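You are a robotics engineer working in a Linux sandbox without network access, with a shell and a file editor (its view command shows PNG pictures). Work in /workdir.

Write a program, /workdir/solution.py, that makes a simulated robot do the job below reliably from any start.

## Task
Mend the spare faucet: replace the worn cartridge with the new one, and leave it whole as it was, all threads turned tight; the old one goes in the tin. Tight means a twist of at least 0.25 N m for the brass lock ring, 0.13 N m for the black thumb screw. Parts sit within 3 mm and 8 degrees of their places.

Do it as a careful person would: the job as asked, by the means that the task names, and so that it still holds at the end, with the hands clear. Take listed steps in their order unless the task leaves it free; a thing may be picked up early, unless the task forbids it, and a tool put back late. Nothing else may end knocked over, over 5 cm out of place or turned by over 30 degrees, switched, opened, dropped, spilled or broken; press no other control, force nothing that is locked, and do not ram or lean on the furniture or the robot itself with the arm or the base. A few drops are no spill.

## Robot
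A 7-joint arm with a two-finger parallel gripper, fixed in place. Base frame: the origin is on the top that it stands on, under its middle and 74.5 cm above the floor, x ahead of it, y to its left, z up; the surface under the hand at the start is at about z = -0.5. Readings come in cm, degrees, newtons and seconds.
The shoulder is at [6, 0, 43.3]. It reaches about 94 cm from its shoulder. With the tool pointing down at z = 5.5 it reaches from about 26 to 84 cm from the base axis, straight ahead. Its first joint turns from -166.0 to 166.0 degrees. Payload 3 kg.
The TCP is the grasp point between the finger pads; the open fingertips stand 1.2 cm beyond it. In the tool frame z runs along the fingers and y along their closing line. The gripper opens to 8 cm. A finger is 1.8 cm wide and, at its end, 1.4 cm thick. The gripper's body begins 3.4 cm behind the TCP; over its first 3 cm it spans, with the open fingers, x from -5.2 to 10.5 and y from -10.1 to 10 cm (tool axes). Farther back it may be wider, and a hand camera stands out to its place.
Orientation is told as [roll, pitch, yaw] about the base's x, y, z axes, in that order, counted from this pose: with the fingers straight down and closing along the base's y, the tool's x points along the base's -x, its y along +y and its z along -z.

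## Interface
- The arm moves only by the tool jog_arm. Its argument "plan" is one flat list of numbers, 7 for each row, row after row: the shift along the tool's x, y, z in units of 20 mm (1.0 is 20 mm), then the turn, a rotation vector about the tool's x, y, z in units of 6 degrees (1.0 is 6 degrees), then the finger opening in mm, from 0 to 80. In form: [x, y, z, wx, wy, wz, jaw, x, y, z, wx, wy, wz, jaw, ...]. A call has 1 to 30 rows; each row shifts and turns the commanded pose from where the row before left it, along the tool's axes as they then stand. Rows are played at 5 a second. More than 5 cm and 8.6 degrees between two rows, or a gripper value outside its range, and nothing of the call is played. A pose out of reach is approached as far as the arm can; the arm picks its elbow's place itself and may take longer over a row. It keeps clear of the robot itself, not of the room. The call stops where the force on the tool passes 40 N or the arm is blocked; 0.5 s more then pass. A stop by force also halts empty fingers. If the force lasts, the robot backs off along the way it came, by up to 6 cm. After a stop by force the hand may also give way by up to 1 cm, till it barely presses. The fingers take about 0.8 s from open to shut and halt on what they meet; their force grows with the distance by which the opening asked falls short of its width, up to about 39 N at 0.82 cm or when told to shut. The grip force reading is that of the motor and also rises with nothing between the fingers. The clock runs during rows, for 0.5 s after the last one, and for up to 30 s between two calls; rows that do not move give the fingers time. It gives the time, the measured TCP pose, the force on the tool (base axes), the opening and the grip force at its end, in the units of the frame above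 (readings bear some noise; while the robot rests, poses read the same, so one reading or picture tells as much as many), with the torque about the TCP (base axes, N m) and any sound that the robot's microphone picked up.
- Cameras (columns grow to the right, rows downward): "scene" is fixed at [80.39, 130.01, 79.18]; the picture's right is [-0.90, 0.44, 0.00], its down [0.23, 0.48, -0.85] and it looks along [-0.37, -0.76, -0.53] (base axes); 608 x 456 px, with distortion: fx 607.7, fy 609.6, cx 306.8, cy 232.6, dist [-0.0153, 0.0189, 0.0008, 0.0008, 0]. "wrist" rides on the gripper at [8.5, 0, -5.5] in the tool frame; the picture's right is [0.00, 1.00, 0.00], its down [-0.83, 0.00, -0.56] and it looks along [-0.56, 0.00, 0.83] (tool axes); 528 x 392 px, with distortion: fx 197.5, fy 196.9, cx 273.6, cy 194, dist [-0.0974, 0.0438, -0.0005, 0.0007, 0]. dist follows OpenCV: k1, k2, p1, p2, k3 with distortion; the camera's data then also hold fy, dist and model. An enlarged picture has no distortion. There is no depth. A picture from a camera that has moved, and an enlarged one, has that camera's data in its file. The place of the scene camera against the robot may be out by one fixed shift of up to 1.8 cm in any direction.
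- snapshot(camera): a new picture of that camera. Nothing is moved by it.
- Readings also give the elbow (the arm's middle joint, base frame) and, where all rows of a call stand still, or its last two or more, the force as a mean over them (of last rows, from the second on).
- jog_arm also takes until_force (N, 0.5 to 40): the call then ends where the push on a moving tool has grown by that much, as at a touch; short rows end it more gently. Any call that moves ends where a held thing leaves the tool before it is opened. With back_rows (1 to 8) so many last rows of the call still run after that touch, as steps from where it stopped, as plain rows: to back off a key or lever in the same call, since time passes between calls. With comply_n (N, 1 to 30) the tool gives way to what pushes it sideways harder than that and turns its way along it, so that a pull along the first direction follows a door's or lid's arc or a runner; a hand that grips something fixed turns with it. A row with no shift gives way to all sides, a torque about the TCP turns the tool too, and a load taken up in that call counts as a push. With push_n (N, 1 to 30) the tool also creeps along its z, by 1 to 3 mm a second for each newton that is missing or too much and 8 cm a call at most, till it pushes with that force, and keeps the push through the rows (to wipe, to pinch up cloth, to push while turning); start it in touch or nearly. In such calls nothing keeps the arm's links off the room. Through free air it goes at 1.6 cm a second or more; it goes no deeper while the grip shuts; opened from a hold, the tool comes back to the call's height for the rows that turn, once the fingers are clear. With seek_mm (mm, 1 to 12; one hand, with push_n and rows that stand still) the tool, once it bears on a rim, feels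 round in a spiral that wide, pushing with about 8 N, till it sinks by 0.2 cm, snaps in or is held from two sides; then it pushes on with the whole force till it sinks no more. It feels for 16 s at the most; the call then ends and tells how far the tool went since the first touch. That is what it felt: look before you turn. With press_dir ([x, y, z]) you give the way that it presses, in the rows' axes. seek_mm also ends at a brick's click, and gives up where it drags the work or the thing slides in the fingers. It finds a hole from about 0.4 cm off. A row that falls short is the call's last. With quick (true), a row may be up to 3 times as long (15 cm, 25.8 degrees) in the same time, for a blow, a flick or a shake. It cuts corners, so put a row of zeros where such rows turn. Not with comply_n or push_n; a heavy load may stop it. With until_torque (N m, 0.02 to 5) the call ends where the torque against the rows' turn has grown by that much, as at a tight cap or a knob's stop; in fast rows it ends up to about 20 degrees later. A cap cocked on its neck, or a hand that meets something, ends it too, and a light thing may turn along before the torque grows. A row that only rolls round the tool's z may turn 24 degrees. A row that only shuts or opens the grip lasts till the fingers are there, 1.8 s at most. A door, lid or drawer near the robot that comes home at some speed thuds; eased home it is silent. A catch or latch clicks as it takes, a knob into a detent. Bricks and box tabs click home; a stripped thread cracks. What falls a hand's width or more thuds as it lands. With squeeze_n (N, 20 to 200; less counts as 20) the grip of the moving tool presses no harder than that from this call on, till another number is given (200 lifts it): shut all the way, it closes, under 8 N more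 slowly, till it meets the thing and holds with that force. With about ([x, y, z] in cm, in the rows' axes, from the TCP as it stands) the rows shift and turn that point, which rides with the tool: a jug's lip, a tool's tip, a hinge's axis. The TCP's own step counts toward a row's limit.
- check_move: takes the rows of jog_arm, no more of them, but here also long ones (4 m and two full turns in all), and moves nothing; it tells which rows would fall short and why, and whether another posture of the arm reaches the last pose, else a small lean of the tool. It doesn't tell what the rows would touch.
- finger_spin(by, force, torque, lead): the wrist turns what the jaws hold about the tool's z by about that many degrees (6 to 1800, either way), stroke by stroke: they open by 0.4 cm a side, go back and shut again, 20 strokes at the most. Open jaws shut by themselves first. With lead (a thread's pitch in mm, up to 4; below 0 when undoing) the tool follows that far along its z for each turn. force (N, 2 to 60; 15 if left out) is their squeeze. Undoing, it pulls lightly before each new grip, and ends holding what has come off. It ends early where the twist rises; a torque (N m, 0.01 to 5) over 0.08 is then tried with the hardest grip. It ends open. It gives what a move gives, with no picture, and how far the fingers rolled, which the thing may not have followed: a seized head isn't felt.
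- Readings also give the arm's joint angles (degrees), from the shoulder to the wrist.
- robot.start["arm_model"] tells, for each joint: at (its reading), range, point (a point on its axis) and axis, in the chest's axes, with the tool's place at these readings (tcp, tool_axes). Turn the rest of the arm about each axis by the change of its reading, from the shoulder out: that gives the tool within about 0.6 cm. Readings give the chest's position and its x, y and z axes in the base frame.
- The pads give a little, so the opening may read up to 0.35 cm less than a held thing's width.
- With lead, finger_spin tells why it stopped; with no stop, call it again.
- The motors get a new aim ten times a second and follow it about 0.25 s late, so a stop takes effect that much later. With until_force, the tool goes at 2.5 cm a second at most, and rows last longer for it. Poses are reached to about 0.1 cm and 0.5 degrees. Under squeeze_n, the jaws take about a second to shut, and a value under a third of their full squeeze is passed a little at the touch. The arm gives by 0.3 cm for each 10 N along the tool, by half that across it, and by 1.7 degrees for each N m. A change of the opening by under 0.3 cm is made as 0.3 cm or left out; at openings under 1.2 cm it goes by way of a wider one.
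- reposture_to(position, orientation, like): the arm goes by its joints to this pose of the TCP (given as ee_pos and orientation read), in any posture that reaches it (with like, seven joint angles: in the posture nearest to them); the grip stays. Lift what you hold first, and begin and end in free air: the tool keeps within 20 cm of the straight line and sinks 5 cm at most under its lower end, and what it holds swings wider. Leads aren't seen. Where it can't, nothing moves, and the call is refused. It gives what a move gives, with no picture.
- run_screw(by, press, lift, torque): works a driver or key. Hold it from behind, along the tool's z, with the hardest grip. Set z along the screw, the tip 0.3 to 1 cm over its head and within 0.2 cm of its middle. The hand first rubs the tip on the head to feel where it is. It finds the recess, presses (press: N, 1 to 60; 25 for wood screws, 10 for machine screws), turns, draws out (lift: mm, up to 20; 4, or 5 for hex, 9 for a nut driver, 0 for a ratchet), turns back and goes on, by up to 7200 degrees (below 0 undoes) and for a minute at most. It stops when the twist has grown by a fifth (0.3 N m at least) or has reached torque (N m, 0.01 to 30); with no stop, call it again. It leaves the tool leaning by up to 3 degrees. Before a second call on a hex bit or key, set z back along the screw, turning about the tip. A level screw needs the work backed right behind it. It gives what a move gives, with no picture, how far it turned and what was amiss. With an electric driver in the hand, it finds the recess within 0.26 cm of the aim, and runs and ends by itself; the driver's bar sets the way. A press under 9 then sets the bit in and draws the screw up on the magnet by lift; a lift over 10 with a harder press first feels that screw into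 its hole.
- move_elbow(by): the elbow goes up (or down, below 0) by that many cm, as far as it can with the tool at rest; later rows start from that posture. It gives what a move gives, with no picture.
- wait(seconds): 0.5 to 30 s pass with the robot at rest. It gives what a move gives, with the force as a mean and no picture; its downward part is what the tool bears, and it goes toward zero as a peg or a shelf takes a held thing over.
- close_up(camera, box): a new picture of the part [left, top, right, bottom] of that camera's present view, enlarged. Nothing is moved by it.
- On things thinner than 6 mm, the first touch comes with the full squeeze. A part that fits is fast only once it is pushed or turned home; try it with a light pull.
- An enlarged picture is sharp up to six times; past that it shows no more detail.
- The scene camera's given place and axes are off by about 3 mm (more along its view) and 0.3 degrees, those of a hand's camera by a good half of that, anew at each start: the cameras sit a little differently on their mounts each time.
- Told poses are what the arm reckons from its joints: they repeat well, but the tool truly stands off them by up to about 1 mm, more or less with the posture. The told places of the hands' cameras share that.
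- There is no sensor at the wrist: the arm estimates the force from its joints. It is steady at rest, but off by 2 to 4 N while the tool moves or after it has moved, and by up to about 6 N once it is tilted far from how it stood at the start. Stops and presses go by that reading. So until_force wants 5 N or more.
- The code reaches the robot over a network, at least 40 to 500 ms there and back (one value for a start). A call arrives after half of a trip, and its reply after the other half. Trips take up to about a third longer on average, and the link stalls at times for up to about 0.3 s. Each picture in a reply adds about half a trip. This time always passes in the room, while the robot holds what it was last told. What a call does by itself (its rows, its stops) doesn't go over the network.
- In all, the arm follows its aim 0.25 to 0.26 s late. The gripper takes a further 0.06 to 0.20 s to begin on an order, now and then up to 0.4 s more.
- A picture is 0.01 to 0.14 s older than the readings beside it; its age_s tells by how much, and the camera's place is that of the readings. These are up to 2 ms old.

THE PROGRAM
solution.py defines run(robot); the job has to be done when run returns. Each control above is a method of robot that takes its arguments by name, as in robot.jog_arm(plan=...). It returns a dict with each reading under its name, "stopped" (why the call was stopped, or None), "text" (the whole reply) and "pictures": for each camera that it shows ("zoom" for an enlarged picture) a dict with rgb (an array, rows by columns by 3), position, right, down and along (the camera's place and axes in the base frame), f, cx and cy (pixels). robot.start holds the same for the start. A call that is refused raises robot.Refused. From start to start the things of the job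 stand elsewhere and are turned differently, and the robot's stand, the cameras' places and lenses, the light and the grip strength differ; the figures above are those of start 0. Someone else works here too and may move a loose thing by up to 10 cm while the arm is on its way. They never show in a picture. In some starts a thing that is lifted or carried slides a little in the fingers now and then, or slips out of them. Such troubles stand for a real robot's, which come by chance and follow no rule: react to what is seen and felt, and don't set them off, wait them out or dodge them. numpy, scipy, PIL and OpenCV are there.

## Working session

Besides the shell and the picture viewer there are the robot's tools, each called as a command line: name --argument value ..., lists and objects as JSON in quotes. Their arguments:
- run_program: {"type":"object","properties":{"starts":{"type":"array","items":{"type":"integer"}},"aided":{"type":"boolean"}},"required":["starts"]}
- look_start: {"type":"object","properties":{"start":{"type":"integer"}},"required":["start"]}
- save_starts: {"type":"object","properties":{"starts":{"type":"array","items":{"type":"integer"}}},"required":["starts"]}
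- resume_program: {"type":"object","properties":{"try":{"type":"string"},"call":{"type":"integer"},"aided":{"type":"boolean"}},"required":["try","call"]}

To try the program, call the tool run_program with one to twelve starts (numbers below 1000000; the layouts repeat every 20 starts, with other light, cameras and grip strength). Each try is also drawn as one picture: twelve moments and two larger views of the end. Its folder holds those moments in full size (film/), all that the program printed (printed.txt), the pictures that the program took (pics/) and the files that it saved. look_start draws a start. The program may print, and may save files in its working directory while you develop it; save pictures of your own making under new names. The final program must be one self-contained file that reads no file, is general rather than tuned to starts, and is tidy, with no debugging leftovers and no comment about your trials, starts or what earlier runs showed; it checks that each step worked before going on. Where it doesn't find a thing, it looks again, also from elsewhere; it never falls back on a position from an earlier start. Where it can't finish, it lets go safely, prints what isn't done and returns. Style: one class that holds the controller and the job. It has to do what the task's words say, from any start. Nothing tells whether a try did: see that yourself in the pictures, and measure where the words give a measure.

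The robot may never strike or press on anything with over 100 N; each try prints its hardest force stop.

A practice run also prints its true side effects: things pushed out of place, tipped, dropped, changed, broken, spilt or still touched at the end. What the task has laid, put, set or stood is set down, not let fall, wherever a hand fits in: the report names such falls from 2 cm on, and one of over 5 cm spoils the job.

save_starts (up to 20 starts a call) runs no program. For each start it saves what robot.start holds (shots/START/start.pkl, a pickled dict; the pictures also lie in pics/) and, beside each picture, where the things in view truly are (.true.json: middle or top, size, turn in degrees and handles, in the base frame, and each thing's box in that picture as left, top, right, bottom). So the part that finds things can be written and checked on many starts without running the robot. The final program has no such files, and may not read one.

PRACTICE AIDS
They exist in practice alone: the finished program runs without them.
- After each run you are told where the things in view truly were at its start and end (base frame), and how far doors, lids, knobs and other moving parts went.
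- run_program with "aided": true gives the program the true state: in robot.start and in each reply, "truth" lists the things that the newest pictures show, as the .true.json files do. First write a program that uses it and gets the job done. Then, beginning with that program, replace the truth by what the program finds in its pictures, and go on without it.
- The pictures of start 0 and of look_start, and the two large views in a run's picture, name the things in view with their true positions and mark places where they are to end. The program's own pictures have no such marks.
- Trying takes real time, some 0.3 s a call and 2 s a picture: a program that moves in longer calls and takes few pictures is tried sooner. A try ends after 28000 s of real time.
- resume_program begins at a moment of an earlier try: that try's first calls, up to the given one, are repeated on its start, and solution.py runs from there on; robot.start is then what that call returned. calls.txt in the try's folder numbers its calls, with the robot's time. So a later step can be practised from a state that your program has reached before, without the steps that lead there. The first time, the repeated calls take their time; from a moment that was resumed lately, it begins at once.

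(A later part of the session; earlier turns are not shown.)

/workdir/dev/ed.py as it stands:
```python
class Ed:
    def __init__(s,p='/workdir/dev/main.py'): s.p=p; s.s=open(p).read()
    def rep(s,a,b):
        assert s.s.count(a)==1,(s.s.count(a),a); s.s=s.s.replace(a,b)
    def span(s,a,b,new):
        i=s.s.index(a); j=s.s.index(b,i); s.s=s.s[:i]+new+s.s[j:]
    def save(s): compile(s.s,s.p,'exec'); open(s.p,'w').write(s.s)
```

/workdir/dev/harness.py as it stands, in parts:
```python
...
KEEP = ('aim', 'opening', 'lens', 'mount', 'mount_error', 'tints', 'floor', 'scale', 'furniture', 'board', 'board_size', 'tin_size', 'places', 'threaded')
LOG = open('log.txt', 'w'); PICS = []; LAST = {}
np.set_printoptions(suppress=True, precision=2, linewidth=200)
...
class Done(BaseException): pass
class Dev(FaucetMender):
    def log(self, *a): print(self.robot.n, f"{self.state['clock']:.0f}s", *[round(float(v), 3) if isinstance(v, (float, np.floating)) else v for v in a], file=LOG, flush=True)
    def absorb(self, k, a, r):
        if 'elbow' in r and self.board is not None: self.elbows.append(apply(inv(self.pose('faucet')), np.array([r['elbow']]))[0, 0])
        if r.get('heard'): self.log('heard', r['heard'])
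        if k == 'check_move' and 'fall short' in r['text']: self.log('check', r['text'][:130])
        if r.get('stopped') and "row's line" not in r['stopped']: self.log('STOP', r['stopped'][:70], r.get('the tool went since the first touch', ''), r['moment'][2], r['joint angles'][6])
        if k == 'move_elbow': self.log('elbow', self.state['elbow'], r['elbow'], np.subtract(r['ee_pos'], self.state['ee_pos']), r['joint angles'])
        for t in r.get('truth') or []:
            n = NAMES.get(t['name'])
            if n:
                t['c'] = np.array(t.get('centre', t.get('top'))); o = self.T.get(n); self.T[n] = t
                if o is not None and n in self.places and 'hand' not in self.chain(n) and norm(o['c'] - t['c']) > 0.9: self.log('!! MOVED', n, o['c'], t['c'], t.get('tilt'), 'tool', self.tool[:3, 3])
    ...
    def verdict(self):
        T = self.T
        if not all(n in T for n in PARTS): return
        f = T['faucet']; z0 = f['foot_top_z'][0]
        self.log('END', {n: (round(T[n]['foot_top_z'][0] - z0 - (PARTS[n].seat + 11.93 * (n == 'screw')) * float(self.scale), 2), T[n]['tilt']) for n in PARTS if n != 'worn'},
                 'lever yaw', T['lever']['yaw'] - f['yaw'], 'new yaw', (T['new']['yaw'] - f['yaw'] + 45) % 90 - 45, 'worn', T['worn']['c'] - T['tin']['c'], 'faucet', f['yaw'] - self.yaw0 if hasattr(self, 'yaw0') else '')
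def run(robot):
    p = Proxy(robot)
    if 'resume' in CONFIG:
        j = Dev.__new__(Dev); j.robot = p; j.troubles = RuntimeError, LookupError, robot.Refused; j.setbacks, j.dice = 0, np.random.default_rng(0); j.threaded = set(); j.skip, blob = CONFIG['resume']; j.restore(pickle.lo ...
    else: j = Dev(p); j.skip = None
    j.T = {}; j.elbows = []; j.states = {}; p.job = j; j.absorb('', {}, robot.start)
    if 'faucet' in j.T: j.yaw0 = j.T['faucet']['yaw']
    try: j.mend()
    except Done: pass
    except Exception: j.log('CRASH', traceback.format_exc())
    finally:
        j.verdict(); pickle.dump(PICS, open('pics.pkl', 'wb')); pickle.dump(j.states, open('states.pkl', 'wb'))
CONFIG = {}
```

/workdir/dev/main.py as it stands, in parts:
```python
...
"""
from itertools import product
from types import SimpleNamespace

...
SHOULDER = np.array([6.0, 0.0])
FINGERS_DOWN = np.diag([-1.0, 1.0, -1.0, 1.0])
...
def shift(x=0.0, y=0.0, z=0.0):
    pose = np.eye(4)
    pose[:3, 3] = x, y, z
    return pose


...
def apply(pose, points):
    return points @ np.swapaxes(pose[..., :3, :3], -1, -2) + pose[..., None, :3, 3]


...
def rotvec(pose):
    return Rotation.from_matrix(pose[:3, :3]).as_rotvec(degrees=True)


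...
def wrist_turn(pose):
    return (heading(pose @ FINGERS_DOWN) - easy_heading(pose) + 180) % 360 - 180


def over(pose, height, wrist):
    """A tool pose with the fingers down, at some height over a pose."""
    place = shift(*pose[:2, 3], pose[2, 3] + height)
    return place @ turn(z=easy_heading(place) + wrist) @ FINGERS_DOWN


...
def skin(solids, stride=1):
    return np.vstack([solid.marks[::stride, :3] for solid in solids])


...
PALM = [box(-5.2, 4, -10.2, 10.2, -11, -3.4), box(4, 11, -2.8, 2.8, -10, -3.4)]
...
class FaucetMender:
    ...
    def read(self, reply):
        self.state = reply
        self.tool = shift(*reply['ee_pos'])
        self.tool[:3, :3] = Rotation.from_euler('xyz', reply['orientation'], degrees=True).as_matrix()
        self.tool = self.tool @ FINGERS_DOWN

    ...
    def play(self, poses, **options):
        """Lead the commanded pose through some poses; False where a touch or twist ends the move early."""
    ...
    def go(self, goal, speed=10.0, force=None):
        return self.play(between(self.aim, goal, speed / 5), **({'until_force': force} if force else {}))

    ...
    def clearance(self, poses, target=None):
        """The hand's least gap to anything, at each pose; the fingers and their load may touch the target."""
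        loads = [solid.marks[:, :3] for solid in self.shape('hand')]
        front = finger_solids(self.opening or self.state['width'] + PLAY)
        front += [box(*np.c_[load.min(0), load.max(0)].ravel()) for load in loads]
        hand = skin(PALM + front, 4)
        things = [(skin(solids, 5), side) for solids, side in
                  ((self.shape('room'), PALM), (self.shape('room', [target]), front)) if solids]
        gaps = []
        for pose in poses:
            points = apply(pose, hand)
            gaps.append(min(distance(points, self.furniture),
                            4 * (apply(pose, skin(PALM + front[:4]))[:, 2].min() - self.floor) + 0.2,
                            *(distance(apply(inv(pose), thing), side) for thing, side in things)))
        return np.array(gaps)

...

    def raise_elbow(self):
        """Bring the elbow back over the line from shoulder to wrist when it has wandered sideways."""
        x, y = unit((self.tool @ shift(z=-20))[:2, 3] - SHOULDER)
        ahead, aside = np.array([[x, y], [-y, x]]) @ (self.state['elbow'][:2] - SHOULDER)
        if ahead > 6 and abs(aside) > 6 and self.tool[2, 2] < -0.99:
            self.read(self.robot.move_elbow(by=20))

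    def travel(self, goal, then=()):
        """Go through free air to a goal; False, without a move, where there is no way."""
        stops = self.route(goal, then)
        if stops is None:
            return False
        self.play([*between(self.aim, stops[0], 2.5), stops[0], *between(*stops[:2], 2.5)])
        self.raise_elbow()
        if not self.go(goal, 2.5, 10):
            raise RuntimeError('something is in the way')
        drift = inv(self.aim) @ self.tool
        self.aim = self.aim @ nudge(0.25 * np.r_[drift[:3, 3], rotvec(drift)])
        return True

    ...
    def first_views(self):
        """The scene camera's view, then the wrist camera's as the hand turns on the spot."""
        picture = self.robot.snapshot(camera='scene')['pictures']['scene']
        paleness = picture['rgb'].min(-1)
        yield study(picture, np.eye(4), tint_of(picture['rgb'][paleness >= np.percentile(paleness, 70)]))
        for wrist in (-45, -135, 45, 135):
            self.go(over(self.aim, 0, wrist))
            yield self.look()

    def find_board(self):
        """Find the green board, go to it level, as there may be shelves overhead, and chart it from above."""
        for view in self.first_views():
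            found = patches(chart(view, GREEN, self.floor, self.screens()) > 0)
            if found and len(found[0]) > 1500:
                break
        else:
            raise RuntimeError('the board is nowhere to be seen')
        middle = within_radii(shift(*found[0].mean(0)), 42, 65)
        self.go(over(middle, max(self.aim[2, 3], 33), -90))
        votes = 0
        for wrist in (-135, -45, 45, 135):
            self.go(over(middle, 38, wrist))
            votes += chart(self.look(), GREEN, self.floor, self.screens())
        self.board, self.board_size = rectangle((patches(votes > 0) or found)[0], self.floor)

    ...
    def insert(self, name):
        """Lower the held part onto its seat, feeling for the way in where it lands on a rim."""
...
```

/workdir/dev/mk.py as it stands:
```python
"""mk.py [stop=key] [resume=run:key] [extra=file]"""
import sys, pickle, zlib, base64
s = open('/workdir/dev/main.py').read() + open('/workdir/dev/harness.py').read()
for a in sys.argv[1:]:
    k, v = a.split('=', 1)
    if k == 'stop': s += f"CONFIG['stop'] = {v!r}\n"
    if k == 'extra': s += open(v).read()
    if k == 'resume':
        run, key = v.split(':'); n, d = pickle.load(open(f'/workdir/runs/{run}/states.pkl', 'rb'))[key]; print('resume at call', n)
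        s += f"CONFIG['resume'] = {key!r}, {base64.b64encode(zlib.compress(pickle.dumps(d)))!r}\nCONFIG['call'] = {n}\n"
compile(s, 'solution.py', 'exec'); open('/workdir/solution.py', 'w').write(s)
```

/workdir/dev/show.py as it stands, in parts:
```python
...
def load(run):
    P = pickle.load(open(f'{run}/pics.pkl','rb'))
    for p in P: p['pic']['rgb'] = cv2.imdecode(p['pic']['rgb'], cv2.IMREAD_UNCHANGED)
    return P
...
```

```bash
cd /workdir && cut -c1-260 runs/031_start29/log.txt | head -60; sed -n 55,92p runs/031_start29/calls.txt | cut -c1-160
```

```text
0 0s ==== survey elbow []
10 16s board [45.72 10.65] 100.654 [27.33 59.52] [45.9 10.5  0. ] -169.0 [60.0, 27.8, 0.9]
15 26s see #6 faucet lost 0.593 err [ 0.42  0.27 -1.28] tilt 0.0/0 yaw -0.4  2.1s
19 32s see #7 faucet room 0.586 err [-0.07  0.7  -1.27] tilt 0.2/0 yaw -0.6  1.8s
23 41s see #8 faucet room 0.619 err [-0.5   0.29 -0.85] tilt 0.2/0 yaw 0.2  1.7s
27 48s see #9 faucet room 0.582 err [ 0.07  0.64 -0.95] tilt 0.2/0 yaw -0.2  1.7s
31 54s see #10 faucet room 0.567 err [ 0.4   0.06 -0.85] tilt 0.1/0 yaw -0.7  1.8s
34 60s elbow [14.91, 13.8, 71.51] [15.9, 8.99, 73.1] [-0.03 -0.05  0.05] [75.3, 13.6, -62.4, 151.9, 30.2, 24.7, 63.5]
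36 62s see #11 faucet room 0.577 err [-0.14 -0.37 -1.09] tilt 0.3/0 yaw -0.2  1.6s
40 67s see #12 faucet room 0.571 err [-0.06 -0.38 -1.58] tilt 0.5/0 yaw -0.3  1.6s
47 87s PRESS lever -0.132 0 F-169 L0/0 N-28
47 87s CAL 0.947 floor 0.615 [0.4, 10.1] err [-0.02 -0.    0.09] tilt 0.0/0 [ 0.01 -0.07  0.11] [0.07 0.4  0.02]
51 91s tin #13 True ('err [-0.48 -0.15  0.24] tilt 0.0/None yaw 0.3', array([ 7.94, 10.69])) [11.2, 7.9]
56 95s MISS #15 new lost 0.129 err [42.57 26.78 -1.72] tilt 90.0/0 yaw 16.4  1.1s
57 95s MISS #16 new lost 0.125 err [32.95 17.13 -1.32] tilt 90.0/0 yaw 27.9  1.1s
58 95s MISS #17 new lost 0.059 err [45.48 12.16 -1.72] tilt 90.0/0 yaw 21.7  1.1s
63 105s see #19 new lost 0.603 err [0.39 0.07 0.08] tilt 0.0/0 yaw -3.2  1.1s
64 105s !! SETBACK no clear way within reach ['survey', 'survey', 'touch', 'approach', 'approach'] [52.3, -9.0, -38.7, 153.3, -10.0, 34.4, 72.4]
75 124s STOP stopped in row 11: the arm was blocked; the commanded pose is now the   -0.24 -119.6
75 129s !! SETBACK stopped in row 11: the arm was blocked; the commanded pose is now the measured one ['survey', 'survey', 'find_board', 'find_board', 'go', 'play'] [89.6, -49.1, -66.6, 142.7, -47.2, 69.8, -119.6]
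76 129s STOP stopped in row 1: the arm was blocked (forearm on something outside);   -0.18 -120.1
80 140s STOP stopped in row 2: the arm was blocked (forearm on something outside);   -0.21 -120.6
80 143s !! SETBACK stopped in row 2: the arm was blocked (forearm on something outside); the commanded pose is now the measured one ['survey', 'survey', 'find_board', 'find_board', 'go', 'play'] [89.4, -49.1, -66.5, 143.5, -45.2, 67.7, -120.6]
84 147s STOP stopped in row 2: the arm was blocked (forearm on something outside);   -0.14 -120.9
84 150s !! SETBACK stopped in row 2: the arm was blocked (forearm on something outside); the commanded pose is now the measured one ['survey', 'survey', 'find_board', 'find_board', 'go', 'play'] [89.4, -49.1, -66.5, 143.7, -44.6, 67.1, -120.9]
88 152s STOP stopped in row 1: the arm was blocked (forearm on something outside);   -0.12 -120.8
88 155s !! SETBACK stopped in row 1: the arm was blocked (forearm on something outside); the commanded pose is now the measured one ['survey', 'survey', 'find_board', 'find_board', 'go', 'play'] [89.4, -49.1, -66.5, 143.8, -44.5, 67.1, -120.8]
88 155s ==== get_clear elbow [-21.  14. -21.]
88 155s !! POSTURE [89.4, -49.1, -66.5, 143.8, -44.5, 67.1, -120.8]
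55 94.9 s close_up
56 96.3 s close_up
57 97.6 s close_up
58 98.9 s close_up
59 100.3 s check_move
60 104.2 s jog_arm
61 105.1 s jog_arm
62 105.3 s close_up
63 107.0 s close_up
64 108.3 s close_up
65 110.2 s jog_arm
66 111.1 s jog_arm
67 111.2 s snapshot
68 113.5 s jog_arm
69 115.4 s jog_arm
70 115.6 s close_up
71 119.8 s jog_arm
72 120.0 s close_up
73 123.9 s jog_arm
74 124.1 s close_up
75 129.3 s jog_arm
76 131.8 s jog_arm
77 139.0 s jog_arm
78 139.9 s jog_arm
79 140.1 s snapshot
80 142.7 s jog_arm
81 145.7 s jog_arm
82 146.6 s jog_arm
83 146.8 s snapshot
84 149.8 s jog_arm
85 150.6 s jog_arm
86 151.5 s jog_arm
87 151.6 s snapshot
88 155.0 s jog_arm
89 155.8 s jog_arm
90 156.7 s jog_arm
```

View /workdir/runs/031_start29/film.png

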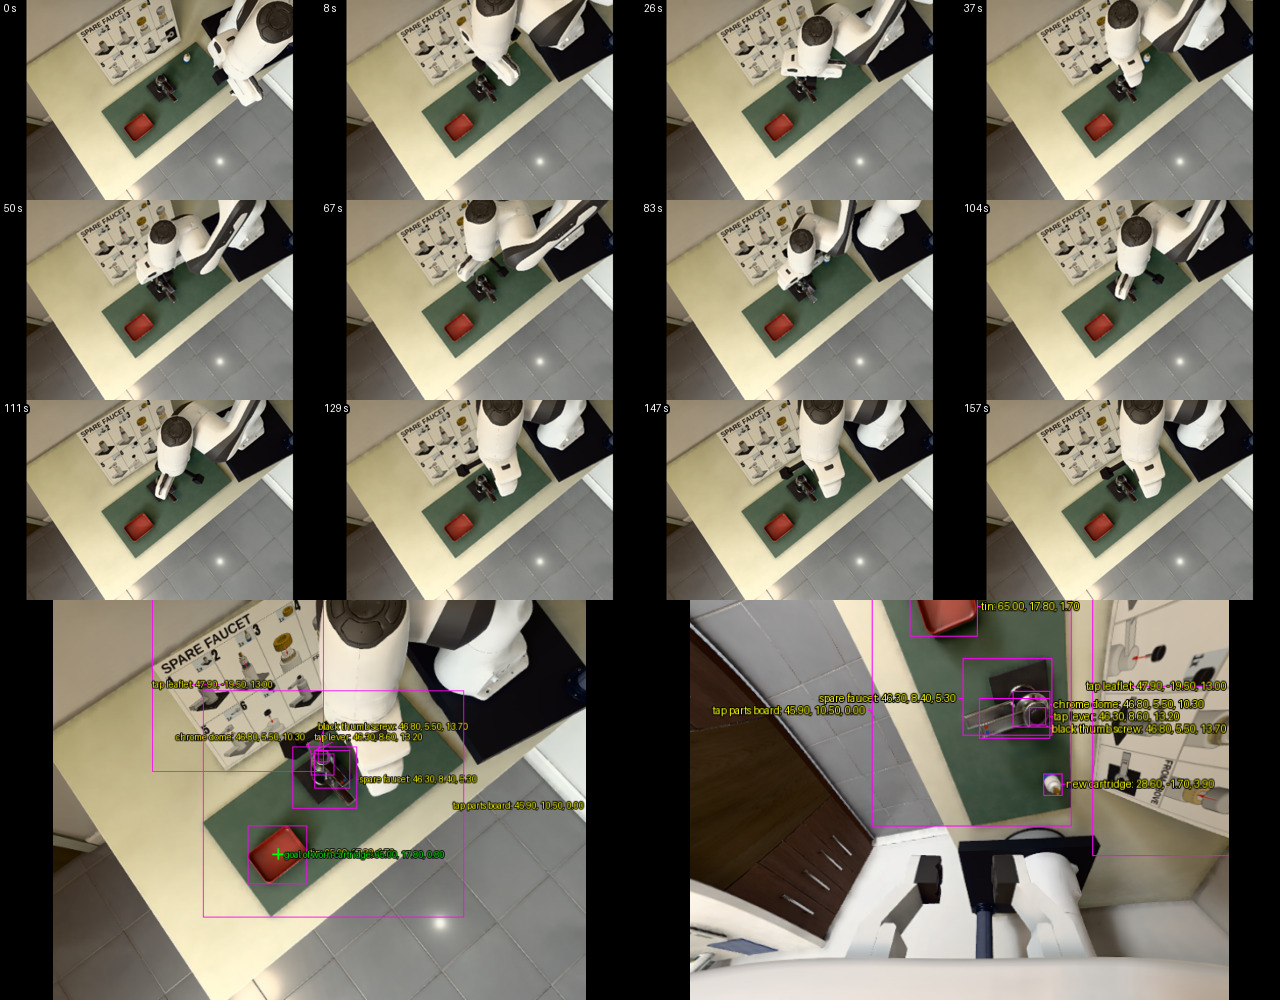

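```bash
cd /workdir && python3 - <<'E'
import pickle,numpy as np
s=pickle.load(open('shots/29/start.pkl','rb'))
print(s['arm_model']); print(s['joint angles'],s['ee_pos'],s['elbow'])
E
for r in runs/031_*; do echo $r $(grep -h "==== get_clear" $r/log.txt) $(grep -c " elbow \[" $r/log.txt); done; grep -h " elbow \[" runs/031_start25/log.txt | cut -c1-200 | head -20; grep -l reposture runs/*/calls.txt
```

```text
{'at': [36.2, -30.73, 2.9, 157.51, 1.84, 53.23, 37.54], 'range': [[-164.0, 164.0], [-99.0, 99.0], [-164.0, 164.0], [6.0, 174.0], [-164.0, 164.0], [-33.0, 179.0], [-209.0, 119.0]], 'point': [[6.0, 0.0, 0.0], [6.0, 0.0, 0.0], [-7.03, -9.54, 27.17], [-1.56, -5.02, 31.38], [26.56, 16.96, 14.98], [26.56, 16.96, 14.98], [33.53, 22.32, 4.28]], 'axis': [[0.0, 0.0, 1.0], [-0.5906, 0.807, 0.0], [-0.4124, -0.3018, 0.8596], [-0.6249, 0.7803, -0.0258], [0.6346, 0.4884, -0.5989], [-0.61, 0.7924, -0.0002], [-0.0002, -0.0004, -1.0]], 'slides': [False, False, False, False, False, False, False], 'tcp': [33.53, 22.32, -5.72], 'tool_axes': [[-1.0, -0.0009, 0.0002], [-0.0009, 1.0, -0.0004], [-0.0002, -0.0004, -1.0]]}
[36.2, -30.7, 2.9, 157.5, 1.8, 53.2, 37.5] [33.51, 22.34, 37.55] [-1.6, -5.01, 74.7]
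runs/031_start23 396 636s ==== get_clear elbow [-13. 13. 4.] 14
runs/031_start25 382 728s ==== get_clear elbow [-6. 15. 3.] 14
runs/031_start29 88 155s ==== get_clear elbow [-21. 14. -21.] 3
runs/031_start31 368 630s ==== get_clear elbow [-0. 14. 6.] 12
runs/031_start32 384 627s ==== get_clear elbow [-6. 16. 5.] 14
runs/031_start33 384 643s ==== get_clear elbow [-6. 15. 4.] 15
runs/031_start34 356 667s ==== get_clear elbow [ 5. 19. 13.] 12
runs/031_start39 386 723s ==== get_clear elbow [-1. 15. 7.] 10
runs/031_start40 422 760s ==== get_clear elbow [-10. 14. 0.] 12
runs/031_start41 415 643s ==== get_clear elbow [-2. 16. 10.] 7
runs/031_start42 397 720s ==== get_clear elbow [ 1. 15. 10.] 10
runs/031_start43 423 871s ==== get_clear elbow [-12. 13. 5.] 13
0 0s ==== survey elbow []
34 66s elbow [19.1, 8.82, 71.89] [19.3, 6.69, 72.28] [ 0.   -0.02  0.01] [49.6, 14.8, -44.3, 145.3, 24.2, 26.1, 67.5]
93 178s elbow [19.51, 9.71, 71.4] [19.7, 7.7, 71.91] [0.01 0.03 0.03] [51.6, 16.6, -45.9, 144.2, 27.2, 26.5, -19.6]
98 187s elbow [19.09, 12.6, 70.39] [19.71, 7.9, 71.9] [-0.01 -0.05 -0.03] [52.2, 16.8, -46.5, 144.2, 27.6, 26.6, 65.4]
114 219s elbow [26.71, 14.81, 63.7] [27.91, 7.99, 66.2] [-0.02 -0.04 -0.04] [26.5, 31.5, -18.3, 99.9, 11.9, 50.2, -52.1]
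162 310s elbow [19.49, 8.4, 71.81] [19.7, 6.11, 72.29] [ 0.02  0.03 -0.03] [44.7, 14.5, -39.8, 144.5, 21.7, 25.9, 69.5]
178 343s elbow [27.08, 13.79, 64.09] [27.78, 9.31, 65.8] [-0.02 -0.05  0.05] [31.4, 32.9, -24.1, 99.2, 16.3, 51.3, -55.0]
226 434s elbow [19.3, 10.39, 71.3] [19.9, 3.11, 72.71] [ 0.01 -0.02  0.03] [24.9, 11.6, -21.7, 145.1, 10.4, 24.4, 77.5]
285 549s elbow [19.61, 8.39, 71.81] [19.8, 5.9, 72.3] [ 0.01 -0.01  0.  ] [43.0, 14.5, -38.2, 144.7, 20.7, 25.3, -15.0]
290 557s elbow [19.51, 9.8, 71.4] [19.7, 7.79, 71.9] [0.   0.01 0.  ] [52.1, 16.8, -46.5, 144.1, 27.5, 26.8, 65.4]
306 590s elbow [26.81, 14.71, 63.69] [27.89, 8.11, 66.1] [-0.04  0.01  0.03] [26.7, 31.6, -18.6, 99.7, 12.3, 50.7, -52.6]
354 680s elbow [19.5, 8.0, 72.0] [19.7, 5.98, 72.4] [-0.01  0.02  0.01] [44.2, 14.2, -39.3, 144.7, 21.1, 25.6, 70.1]
370 713s elbow [27.1, 13.31, 64.4] [27.81, 8.99, 65.91] [ 0.01 -0.01  0.08] [30.2, 32.4, -22.6, 99.4, 14.9, 51.2, -54.2]
382 728s ==== get_clear elbow [-6. 15.  3.]
```

```bash
cd /workdir && python3 - <<'E'
import sys; sys.path.insert(0,'dev')
from ed import Ed
e=Ed()
e.rep("4 * (apply(pose, skin(PALM + front[:4]))[:, 2].min() - self.floor) + 0.2,","3 * (apply(pose, skin(PALM + front[:4]))[:, 2].min() - self.floor) + 0.5,")
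e.save()
h=Ed('/workdir/dev/harness.py')
h.rep("        if r.get('heard')","        if 'joint angles' in r: JOINTS.append((self.robot.n, k, r['joint angles'], r['elbow'], r['ee_pos'], r['orientation']))\n        if r.get('heard')")
h.rep("PICS = []; LAST = {}","PICS = []; LAST = {}; JOINTS = []")
h.rep("j.verdict(); pickle.dump(PICS","j.verdict(); pickle.dump(JOINTS, open('joints.pkl', 'wb')); pickle.dump(PICS")
h.save()
E
cat > dev/x3.py <<'E'
def hook(j):
    def st(t): print(t, j.state['clock'], j.state['joint angles'], j.state['elbow'], j.state['ee_pos'], j.state['orientation'])
    def rep(goal):
        x, y = goal[:2, 3] - SHOULDER
        az = np.degrees(np.arctan2(y, x))
        o = Rotation.from_matrix((goal @ FINGERS_DOWN)[:3, :3]).as_euler('xyz', degrees=True)
        r = j.robot.reposture_to(position=goal[:3, 3].tolist(), orientation=o.tolist(), like=[float(az), 0, 0, 130, 0, 45, float(-45 - wrist_turn(goal))])
        j.read(r); j.aim = goal
        print(r['text'][:150].replace('\n', ' | '), list(r.keys()) if not hasattr(j, 'k') else ''); j.k = 1
    st('start')
    m = shift(47, 10, 0)
    j.go(over(m, 35, -90)); st('go')
    for w in (-135, -45, 45, 135, 45, -45, -135):
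        j.go(over(m, 38, w)); st(w)
    j.play([j.aim] * 20); st('still')
    rep(j.aim); st('rep same')
    j.play([j.aim] * 20); st('still')
    for w in (-45, 45, 135):
        rep(over(m, 38, w)); st(('rep', w))
        print((inv(j.aim) @ j.tool)[:3, 3], rotvec(inv(j.aim) @ j.tool))
    j.play([j.aim] * 20); st('still')
    j.go(over(m, 25, 0)); st('down'); print((inv(j.aim) @ j.tool)[:3, 3], rotvec(inv(j.aim) @ j.tool))
    raise Done()
CONFIG['survey'] = hook
E
python3 dev/mk.py extra=dev/x3.py
```

```text
(no output)
```

run_program --starts '[29]' --aided true

```text
start 29: the program ran to its end; ended at 51 s after 16 calls; force stops 0; side effects: none; picture: runs/032_start29/film.png
truly, at the start (base frame, cm): new cartridge middle [28.6, -1.7, 3.9], turned 163.0 degrees; tap lever middle [46.3, 8.6, 13.2], turned -169.0 degrees; chrome dome middle [46.8, 5.5, 10.3], turned -169.0 degrees; black thumb screw middle [46.8, 5.5, 13.7], turned -169.0 degrees; scrap top [65.0, 17.8, 0.8], turned -169.0 degrees; spare faucet middle [46.3, 8.4, 5.3], turned -169.0 degrees; tap parts board middle [45.9, 10.5, 0.0], turned -169.0 degrees
truly, at the end (base frame, cm): new cartridge middle [28.6, -1.7, 3.9], turned 163.0 degrees; tap lever middle [46.3, 8.6, 13.2], turned -169.0 degrees; chrome dome middle [46.8, 5.5, 10.3], turned -169.0 degrees; black thumb screw middle [46.8, 5.5, 13.7], turned -169.0 degrees; scrap top [65.0, 17.8, 0.8], turned -169.0 degrees; spare faucet middle [46.3, 8.4, 5.3], turned -169.0 degrees; tap parts board middle [45.9, 10.5, 0.0], turned -169.0 degrees; tin middle [65.0, 17.8, 1.7], turned -169.0 degrees; tap leaflet middle [47.9, -19.5, 13.0], turned -172.0 degrees
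, -20.0, -25.9, 145.8, -10.8, 52.8, -81.7] [5.42, -5.21, 75.5] [46.98, 9.94, 38.02] [0.1, 0.0, 103.7]
135 13.8 [53.2, -23.1, -38.8, 145.7, -17.7, 53.9, -166.5] [6.29, -8.3, 74.89] [46.97, 9.97, 38.0] [0.0, 0.2, -166.1]
45 16.9 [38.7, -19.7, -24.6, 145.9, -10.2, 52.7, -81.8] [5.3, -4.9, 75.6] [46.99, 9.95, 37.98] [0.1, 0.0, 103.3]
-45 19.9 [26.4, -18.5, -12.5, 146.1, -5.0, 51.9, 3.9] [4.69, -2.69, 75.81] [47.03, 9.97, 38.02] [0.0, -0.2, 13.6]
-135 23.0 [12.7, -18.0, 1.0, 146.0, 0.2, 52.1, 89.9] [4.11, -0.31, 75.91] [46.99, 9.96, 38.01] [-0.1, -0.1, -76.4]
still 27.7 [12.7, -18.0, 1.0, 146.0, 0.2, 52.1, 89.7] [4.11, -0.31, 75.91] [46.99, 9.96, 38.02] [-0.1, -0.1, -76.1]
clock: 28.8 | ee_pos: [46.99, 9.96, 38.02] | orientation: [-0.1, -0.1, -76.2] | contact_force: [-0.2, 1.7, -0.2] | moment: [-0.12, 0.01, -0.29] | width: 8.0 | gri ['stopped', 'text', 'clock', 'ee_pos', 'orientation', 'contact_force', 'moment', 'width', 'grip_force', 'joint angles', 'elbow', 'chest position', 'chest axes', 'truth', 'pictures']
rep same 28.8 [6.6, -18.1, 7.0, 146.0, 2.6, 52.1, 87.8] [3.9, 0.81, 75.9] [46.99, 9.96, 38.02] [-0.1, -0.1, -76.2]
still 33.5 [6.7, -18.1, 6.9, 146.0, 2.5, 52.1, 87.9] [3.9, 0.81, 75.9] [46.99, 9.96, 38.02] [-0.1, -0.1, -76.1]
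clock: 36.4 | ee_pos: [47.02, 9.99, 37.99] | orientation: [0.0, 0.0, 14.0] | contact_force: [-0.9, 1.7, 1.9] | moment: [-0.23, 0.08, -0.26] | width: 8.0 | grip_fo 
('rep', -45) 36.4 [13.9, -18.0, -0.2, 146.1, -0.1, 51.9, -0.2] [4.22, -0.51, 75.91] [47.02, 9.99, 37.99] [0.0, 0.0, 14.0]
[-0.02 -0.01  0.01] [ 0.    0.   -0.29]
clock: 39.3 | ee_pos: [47.01, 10.03, 37.96] | orientation: [0.1, 0.0, 103.9] | contact_force: [0.7, 1.0, 1.8] | moment: [-0.19, 0.03, -0.14] | width: 8.0 | grip_f 
('rep', 45) 39.3 [15.7, -17.9, -2.0, 146.0, -0.7, 52.0, -89.7] [4.3, -0.81, 75.89] [47.01, 10.03, 37.96] [0.1, 0.0, 103.9]
[-0.03 -0.02  0.04] [-0.1   0.   -0.19]
clock: 42.3 | ee_pos: [46.99, 9.99, 38.04] | orientation: [0.1, 0.2, -166.3] | contact_force: [0.8, 3.4, 1.5] | moment: [-0.05, 0.04, -0.24] | width: 8.0 | grip_f 
('rep', 135) 42.3 [28.2, -18.7, -14.3, 146.1, -5.9, 52.0, -175.4] [4.7, -3.0, 75.82] [46.99, 9.99, 38.04] [0.1, 0.2, -166.3]
[-0.01  0.01 -0.04] [-0.1   0.2   0.01]
still 46.9 [28.2, -18.6, -14.2, 146.1, -5.9, 52.0, -175.3] [4.7, -3.0, 75.82] [46.99, 9.99, 38.02] [0.1, 0.1, -166.4]
down 51.1 [15.5, -1.6, -1.8, 152.1, 0.0, 29.7, -45.1] [13.19, 1.7, 75.1] [47.0, 10.02, 25.06] [0.2, 0.1, 58.8]
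[-0.02  0.01 -0.06] [-0.2   0.1  -0.09]
```

```bash
cd /workdir && cat > dev/fk.py <<'E'
import pickle,numpy as np
from scipy.spatial.transform import Rotation as R
M=pickle.load(open('/workdir/shots/29/start.pkl','rb'))['arm_model']
def fk(q):
    T=np.eye(4)
    for a,p,ax,qq in zip(M['at'],M['point'],M['axis'],q):
        r=R.from_rotvec(np.radians(qq-a)*np.array(ax)/np.linalg.norm(ax)).as_matrix(); G=np.eye(4); G[:3,:3]=r; G[:3,3]=np.array(p)-r@p; T=T@G
    E=np.eye(4); E[:3,:3]=np.array(M['tool_axes']).T; E[:3,3]=M['tcp']; T=T@E; T[2,3]+=43.3; return T
def err(T,G): return np.r_[G[:3,3]-T[:3,3],R.from_matrix(G[:3,:3]@T[:3,:3].T).as_rotvec(degrees=True)]
def ik(G,q):
    q=np.array(q,float)
    for _ in range(50):
        T=fk(q); J=np.array([err(T,fk(q+1e-3*d))/1e-3 for d in np.eye(7)]).T; q+=0.5*np.linalg.pinv(J)@err(T,G)
    return q
if __name__=='__main__':
    np.set_printoptions(suppress=True,precision=1,linewidth=200)
    for q in ([75.3, 13.6, -62.4, 151.9, 30.2, 24.7, 63.5],[89.6, -49.1, -66.6, 142.7, -47.2, 69.8, -119.6],[31.4, 32.9, -34.1, 99.2, 16.3, 51.3, -55.0],[52.3, -9.0, -38.7, 153.3, -10.0, 34.4, 72.4],[30,60,-30,60,30,60,0]):
        q=np.array(q,float);G=fk(q)
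        for k in range(4):
            d=np.clip(q[2],-15,15); q2=ik(G,q+d*np.array([1,0,-1,0,0,0,0])); e=err(G,fk((q+q2)/2)); print(q2,e[:3].round(2).tolist(),e[3:]); q=q2
        print()
E
python3 dev/fk.py
```

```text
[ 65.4  10.  -54.  152.6  21.4  22.9  69.8] [-0.06, -0.03, -0.1] [-0.   0.2 -0. ]
[ 52.9   7.6 -42.8 153.   14.3  22.   74.9] [-0.05, -0.01, -0.09] [-0.   0.2 -0. ]
[ 38.9   6.3 -29.9 153.2   8.9  21.5  78.7] [-0.03, 0.0, -0.06] [ 0.   0.1 -0. ]
[ 24.5   5.6 -16.3 153.3   4.6  21.3  81.7] [-0.02, 0.0, -0.04] [ 0.   0.1 -0. ]

[  85.4  -42.9  -64.1  143.4  -41.8   65.3 -123.6] [-0.02, -0.0, 0.07] [ 0. -0.  0.]
[  79.6  -36.4  -59.8  144.2  -35.4   61.1 -128.6] [-0.02, -0.01, 0.1] [ 0. -0.  0.]
[  71.9  -30.3  -53.2  145.   -28.1   57.4 -134.2] [-0.01, -0.01, 0.14] [ 0.  -0.1  0. ]
[  61.9  -25.2  -44.   145.6  -20.7   54.8 -139.9] [-0.0, -0.02, 0.16] [ 0.  -0.1 -0. ]

[ 21.9  30.1 -22.9  99.5   8.1  50.2 -50. ] [-0.05, -0.04, -0.19] [ 0.   0.2 -0.1]
[ 11.5  28.6 -11.   99.6   0.2  49.9 -45.2] [-0.05, -0.02, -0.17] [ 0.   0.2 -0. ]
[  3.6  28.1  -2.   99.6  -5.4  50.  -41.8] [-0.02, -0.0, -0.09] [ 0.   0.1 -0. ]
[  2.2  28.1  -0.4  99.5  -6.4  50.1 -41.2] [-0.0, 0.0, -0.0] [0. 0. 0.]

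[ 38.6  -7.8 -24.4 153.4  -5.8  34.1  69.3] [0.02, -0.0, 0.07] [-0.  -0.1 -0. ]
[ 24.5  -7.2  -9.8 153.4  -2.2  34.   66.8] [0.02, -0.0, 0.05] [-0.  -0.1 -0. ]
[ 15.2  -7.1  -0.2 153.5  -0.1  33.9  65.2] [0.01, 0.0, 0.02] [ 0. -0. -0.]
[ 15.   -7.1  -0.  153.5  -0.   33.9  65.2] [0.0, 0.0, 0.0] [ 0. -0. -0.]

[ 24.9  57.8 -20.6  60.6  20.6  58.1   3.4] [-0.03, -0.08, -0.14] [-0.   0.2 -0.1]
[ 19.4  56.4 -11.   61.   11.2  56.9   7.2] [-0.04, -0.06, -0.14] [-0.   0.2 -0.1]
[15.2 55.9 -3.9 61.1  4.2 56.5 10. ] [-0.02, -0.02, -0.08] [-0.   0.1 -0. ]
[13.6 55.8 -1.4 61.1  1.7 56.4 11.1] [-0.0, -0.0, -0.01] [-0.  0. -0.]
```

```bash
cd /workdir && python3 - <<'E'
import sys; sys.path.insert(0,'dev')
from ed import Ed
e=Ed()
e.span("    def raise_elbow(self):","    def travel(self",'''    def centre_elbow(self):
        """Bring the elbow back where it has wandered sideways, in steps so small that the tool hardly stirs."""
        orientation = Rotation.from_matrix((self.aim @ FINGERS_DOWN)[:3, :3]).as_euler('xyz', degrees=True)
        for _ in range(5):
            joints = np.array(self.state['joint angles'])
            if abs(joints[2]) < 18 or self.clearance([self.aim])[0] < 1:
                break
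            joints[:3] += np.clip(joints[2], -20, 20) * np.array([1, 0, -1])
            with suppress(self.robot.Refused):
                self.read(self.robot.reposture_to(position=self.aim[:3, 3].tolist(), orientation=orientation.tolist(),
                                                  like=joints.tolist()))

''')
e.rep("        self.raise_elbow()\n","        self.centre_elbow()\n")
e.rep("from itertools import product\n","from contextlib import suppress\nfrom itertools import product\n")
e.rep("""            self.go(over(self.aim, 0, wrist))
""","""            self.centre_elbow()
            self.go(over(self.aim, 0, wrist))
""")
e.rep("""            self.go(over(middle, 38, wrist))
""","""            self.centre_elbow()
            self.go(over(middle, 38, wrist))
""")
e.save()
h=Ed('/workdir/dev/harness.py')
h.rep("if k == 'move_elbow': self.log('elbow', self.state['elbow'], r['elbow'], np.subtract(r['ee_pos'], self.state['ee_pos']), r['joint angles'])","if k == 'reposture_to': self.log('elbow', self.state['joint angles'][2], r['joint angles'][2], np.subtract(r['ee_pos'], self.state['ee_pos']), r['clock'] - self.state['clock'])")
h.save()
E
python3 dev/mk.py
```

```text
(no output)
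```

run_program --starts '[23,25,29,33]' --aided true

```text
start 23: the program ran to its end; ended at 486 s after 540 calls; force stops 0; side effects: none; picture: runs/033_start23/film.png
truly, at the start (base frame, cm): new cartridge middle [25.8, 16.5, 3.7], turned -78.0 degrees; tap lever middle [43.5, 32.7, 13.3], turned -141.0 degrees; chrome dome middle [45.5, 30.2, 10.4], turned -141.0 degrees; black thumb screw middle [45.5, 30.2, 13.8], turned -36.0 degrees; scrap top [55.4, 50.1, 0.7], turned -141.0 degrees; spare faucet middle [43.6, 32.6, 5.2], turned -141.0 degrees; tap parts board middle [42.2, 34.3, -0.2], turned -141.0 degrees; tin middle [55.4, 50.1, 1.6], turned -141.0 degrees
truly, at the end (base frame, cm): new cartridge middle [25.8, 16.5, 3.7], turned -79.0 degrees; tap lever middle [32.9, 29.7, 1.2], turned 28.0 degrees; brass lock ring middle [42.9, 47.2, 1.1], turned 70.0 degrees; chrome dome middle [22.7, 30.8, 1.6], turned -140.0 degrees; black thumb screw middle [30.9, -4.1, 0.6], turned -58.0 degrees; worn cartridge middle [55.3, 49.9, 4.1], turned -97.0 degrees; scrap top [55.4, 50.1, 0.7], turned -141.0 degrees; spare faucet middle [43.6, 32.6, 5.2], turned -141.0 degrees; tap parts board middle [42.2, 34.3, -0.2], turned -141.0 degrees; tap leaflet middle [58.8, 7.6, 12.7], turned -131.0 degrees
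Not done (the new part is nowhere to be seen): fit the new cartridge; fit the lock ring; tighten the lock ring; fit the dome; fit the lever; fit the thumb screw; tighten the thumb screw

start 25: the program ran to its end; ended at 1037 s after 568 calls; force stops 0; side effects: none; picture: runs/033_start25/film.png
truly, at the start (base frame, cm): new cartridge middle [28.8, 1.2, 3.9], turned -175.0 degrees; tap lever middle [51.8, 4.6, 13.8], turned -176.0 degrees; chrome dome middle [52.0, 1.2, 10.9], turned -176.0 degrees; black thumb screw middle [52.0, 1.2, 14.5], turned 177.0 degrees; scrap top [71.6, 11.8, 0.6], turned -176.0 degrees; tap leaflet middle [55.1, -26.1, 13.3], turned -165.0 degrees; spare faucet middle [51.8, 4.5, 5.4], turned -176.0 degrees; tap parts board middle [51.6, 6.6, -0.2], turned -176.0 degrees
truly, at the end (base frame, cm): tap lever middle [51.8, 4.7, 13.9], turned -177.0 degrees; chrome dome middle [52.0, 1.3, 10.9], turned -176.0 degrees; black thumb screw middle [52.0, 1.3, 14.4], turned -173.0 degrees; worn cartridge middle [71.7, 11.4, 4.3], turned -135.0 degrees; scrap top [71.7, 11.8, 0.6], turned -176.0 degrees; spare faucet middle [51.8, 4.5, 5.4], turned -176.0 degrees; tap parts board middle [51.7, 6.7, -0.2], turned -176.0 degrees; tap leaflet middle [55.1, -26.1, 13.3], turned -165.0 degrees; tin middle [71.7, 11.8, 1.5], turned -176.0 degrees
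The faucet is mended.

start 29: the program ran to its end; ended at 1118 s after 692 calls; force stops 0; side effects: none; picture: runs/033_start29/film.png
truly, at the start (base frame, cm): new cartridge middle [28.6, -1.7, 3.9], turned 163.0 degrees; tap lever middle [46.3, 8.6, 13.2], turned -169.0 degrees; chrome dome middle [46.8, 5.5, 10.3], turned -169.0 degrees; black thumb screw middle [46.8, 5.5, 13.7], turned -169.0 degrees; scrap top [65.0, 17.8, 0.8], turned -169.0 degrees; spare faucet middle [46.3, 8.4, 5.3], turned -169.0 degrees; tap parts board middle [45.9, 10.5, 0.0], turned -169.0 degrees
truly, at the end (base frame, cm): new cartridge middle [46.7, 5.4, 9.8], turned 96.0 degrees; tap lever middle [37.6, 11.2, 1.8], turned -35.0 degrees; brass lock ring middle [46.6, 5.4, 10.0], turned -56.0 degrees; chrome dome middle [46.6, 5.4, 10.3], turned -174.0 degrees; black thumb screw middle [39.3, 13.8, 2.3], turned -37.0 degrees; worn cartridge middle [64.5, 17.5, 4.2], turned -126.0 degrees; scrap top [65.0, 17.8, 0.8], turned -169.0 degrees; spare faucet middle [46.3, 8.4, 5.3], turned -173.0 degrees; tap parts board middle [45.9, 10.5, 0.0], turned -169.0 degrees; tin middle [65.0, 17.8, 1.7], turned -169.0 degrees; tap leaflet middle [47.9, -19.5, 13.0], turned -172.0 degrees
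Not done (something is in the way): fit the lever; fit the thumb screw; tighten the thumb screw

start 33: the program ran to its end; ended at 1010 s after 682 calls; force stops 0; side effects: none; picture: runs/033_start33/film.png
truly, at the start (base frame, cm): new cartridge middle [32.0, 13.5, 3.9], turned -140.0 degrees; tap lever middle [42.6, 27.5, 13.3], turned -142.0 degrees; chrome dome middle [44.6, 24.9, 10.5], turned -142.0 degrees; black thumb screw middle [44.6, 24.9, 14.0], turned -70.0 degrees; scrap top [55.6, 45.1, 0.8], turned -142.0 degrees
truly, at the end (base frame, cm): tap lever middle [42.7, 27.5, 13.4], turned -144.0 degrees; chrome dome middle [44.7, 24.8, 10.5], turned -142.0 degrees; black thumb screw middle [44.7, 24.8, 13.9], turned -78.0 degrees; worn cartridge middle [55.7, 45.2, 4.3], turned -98.0 degrees; scrap top [55.6, 45.1, 0.8], turned -142.0 degrees; spare faucet middle [42.8, 27.3, 5.3], turned -143.0 degrees; tap parts board middle [41.4, 29.1, -0.1], turned -142.0 degrees; tap leaflet middle [53.3, 1.8, 13.4], turned -137.0 degrees; tin middle [55.6, 45.1, 1.8], turned -142.0 degrees
The faucet is mended.
```

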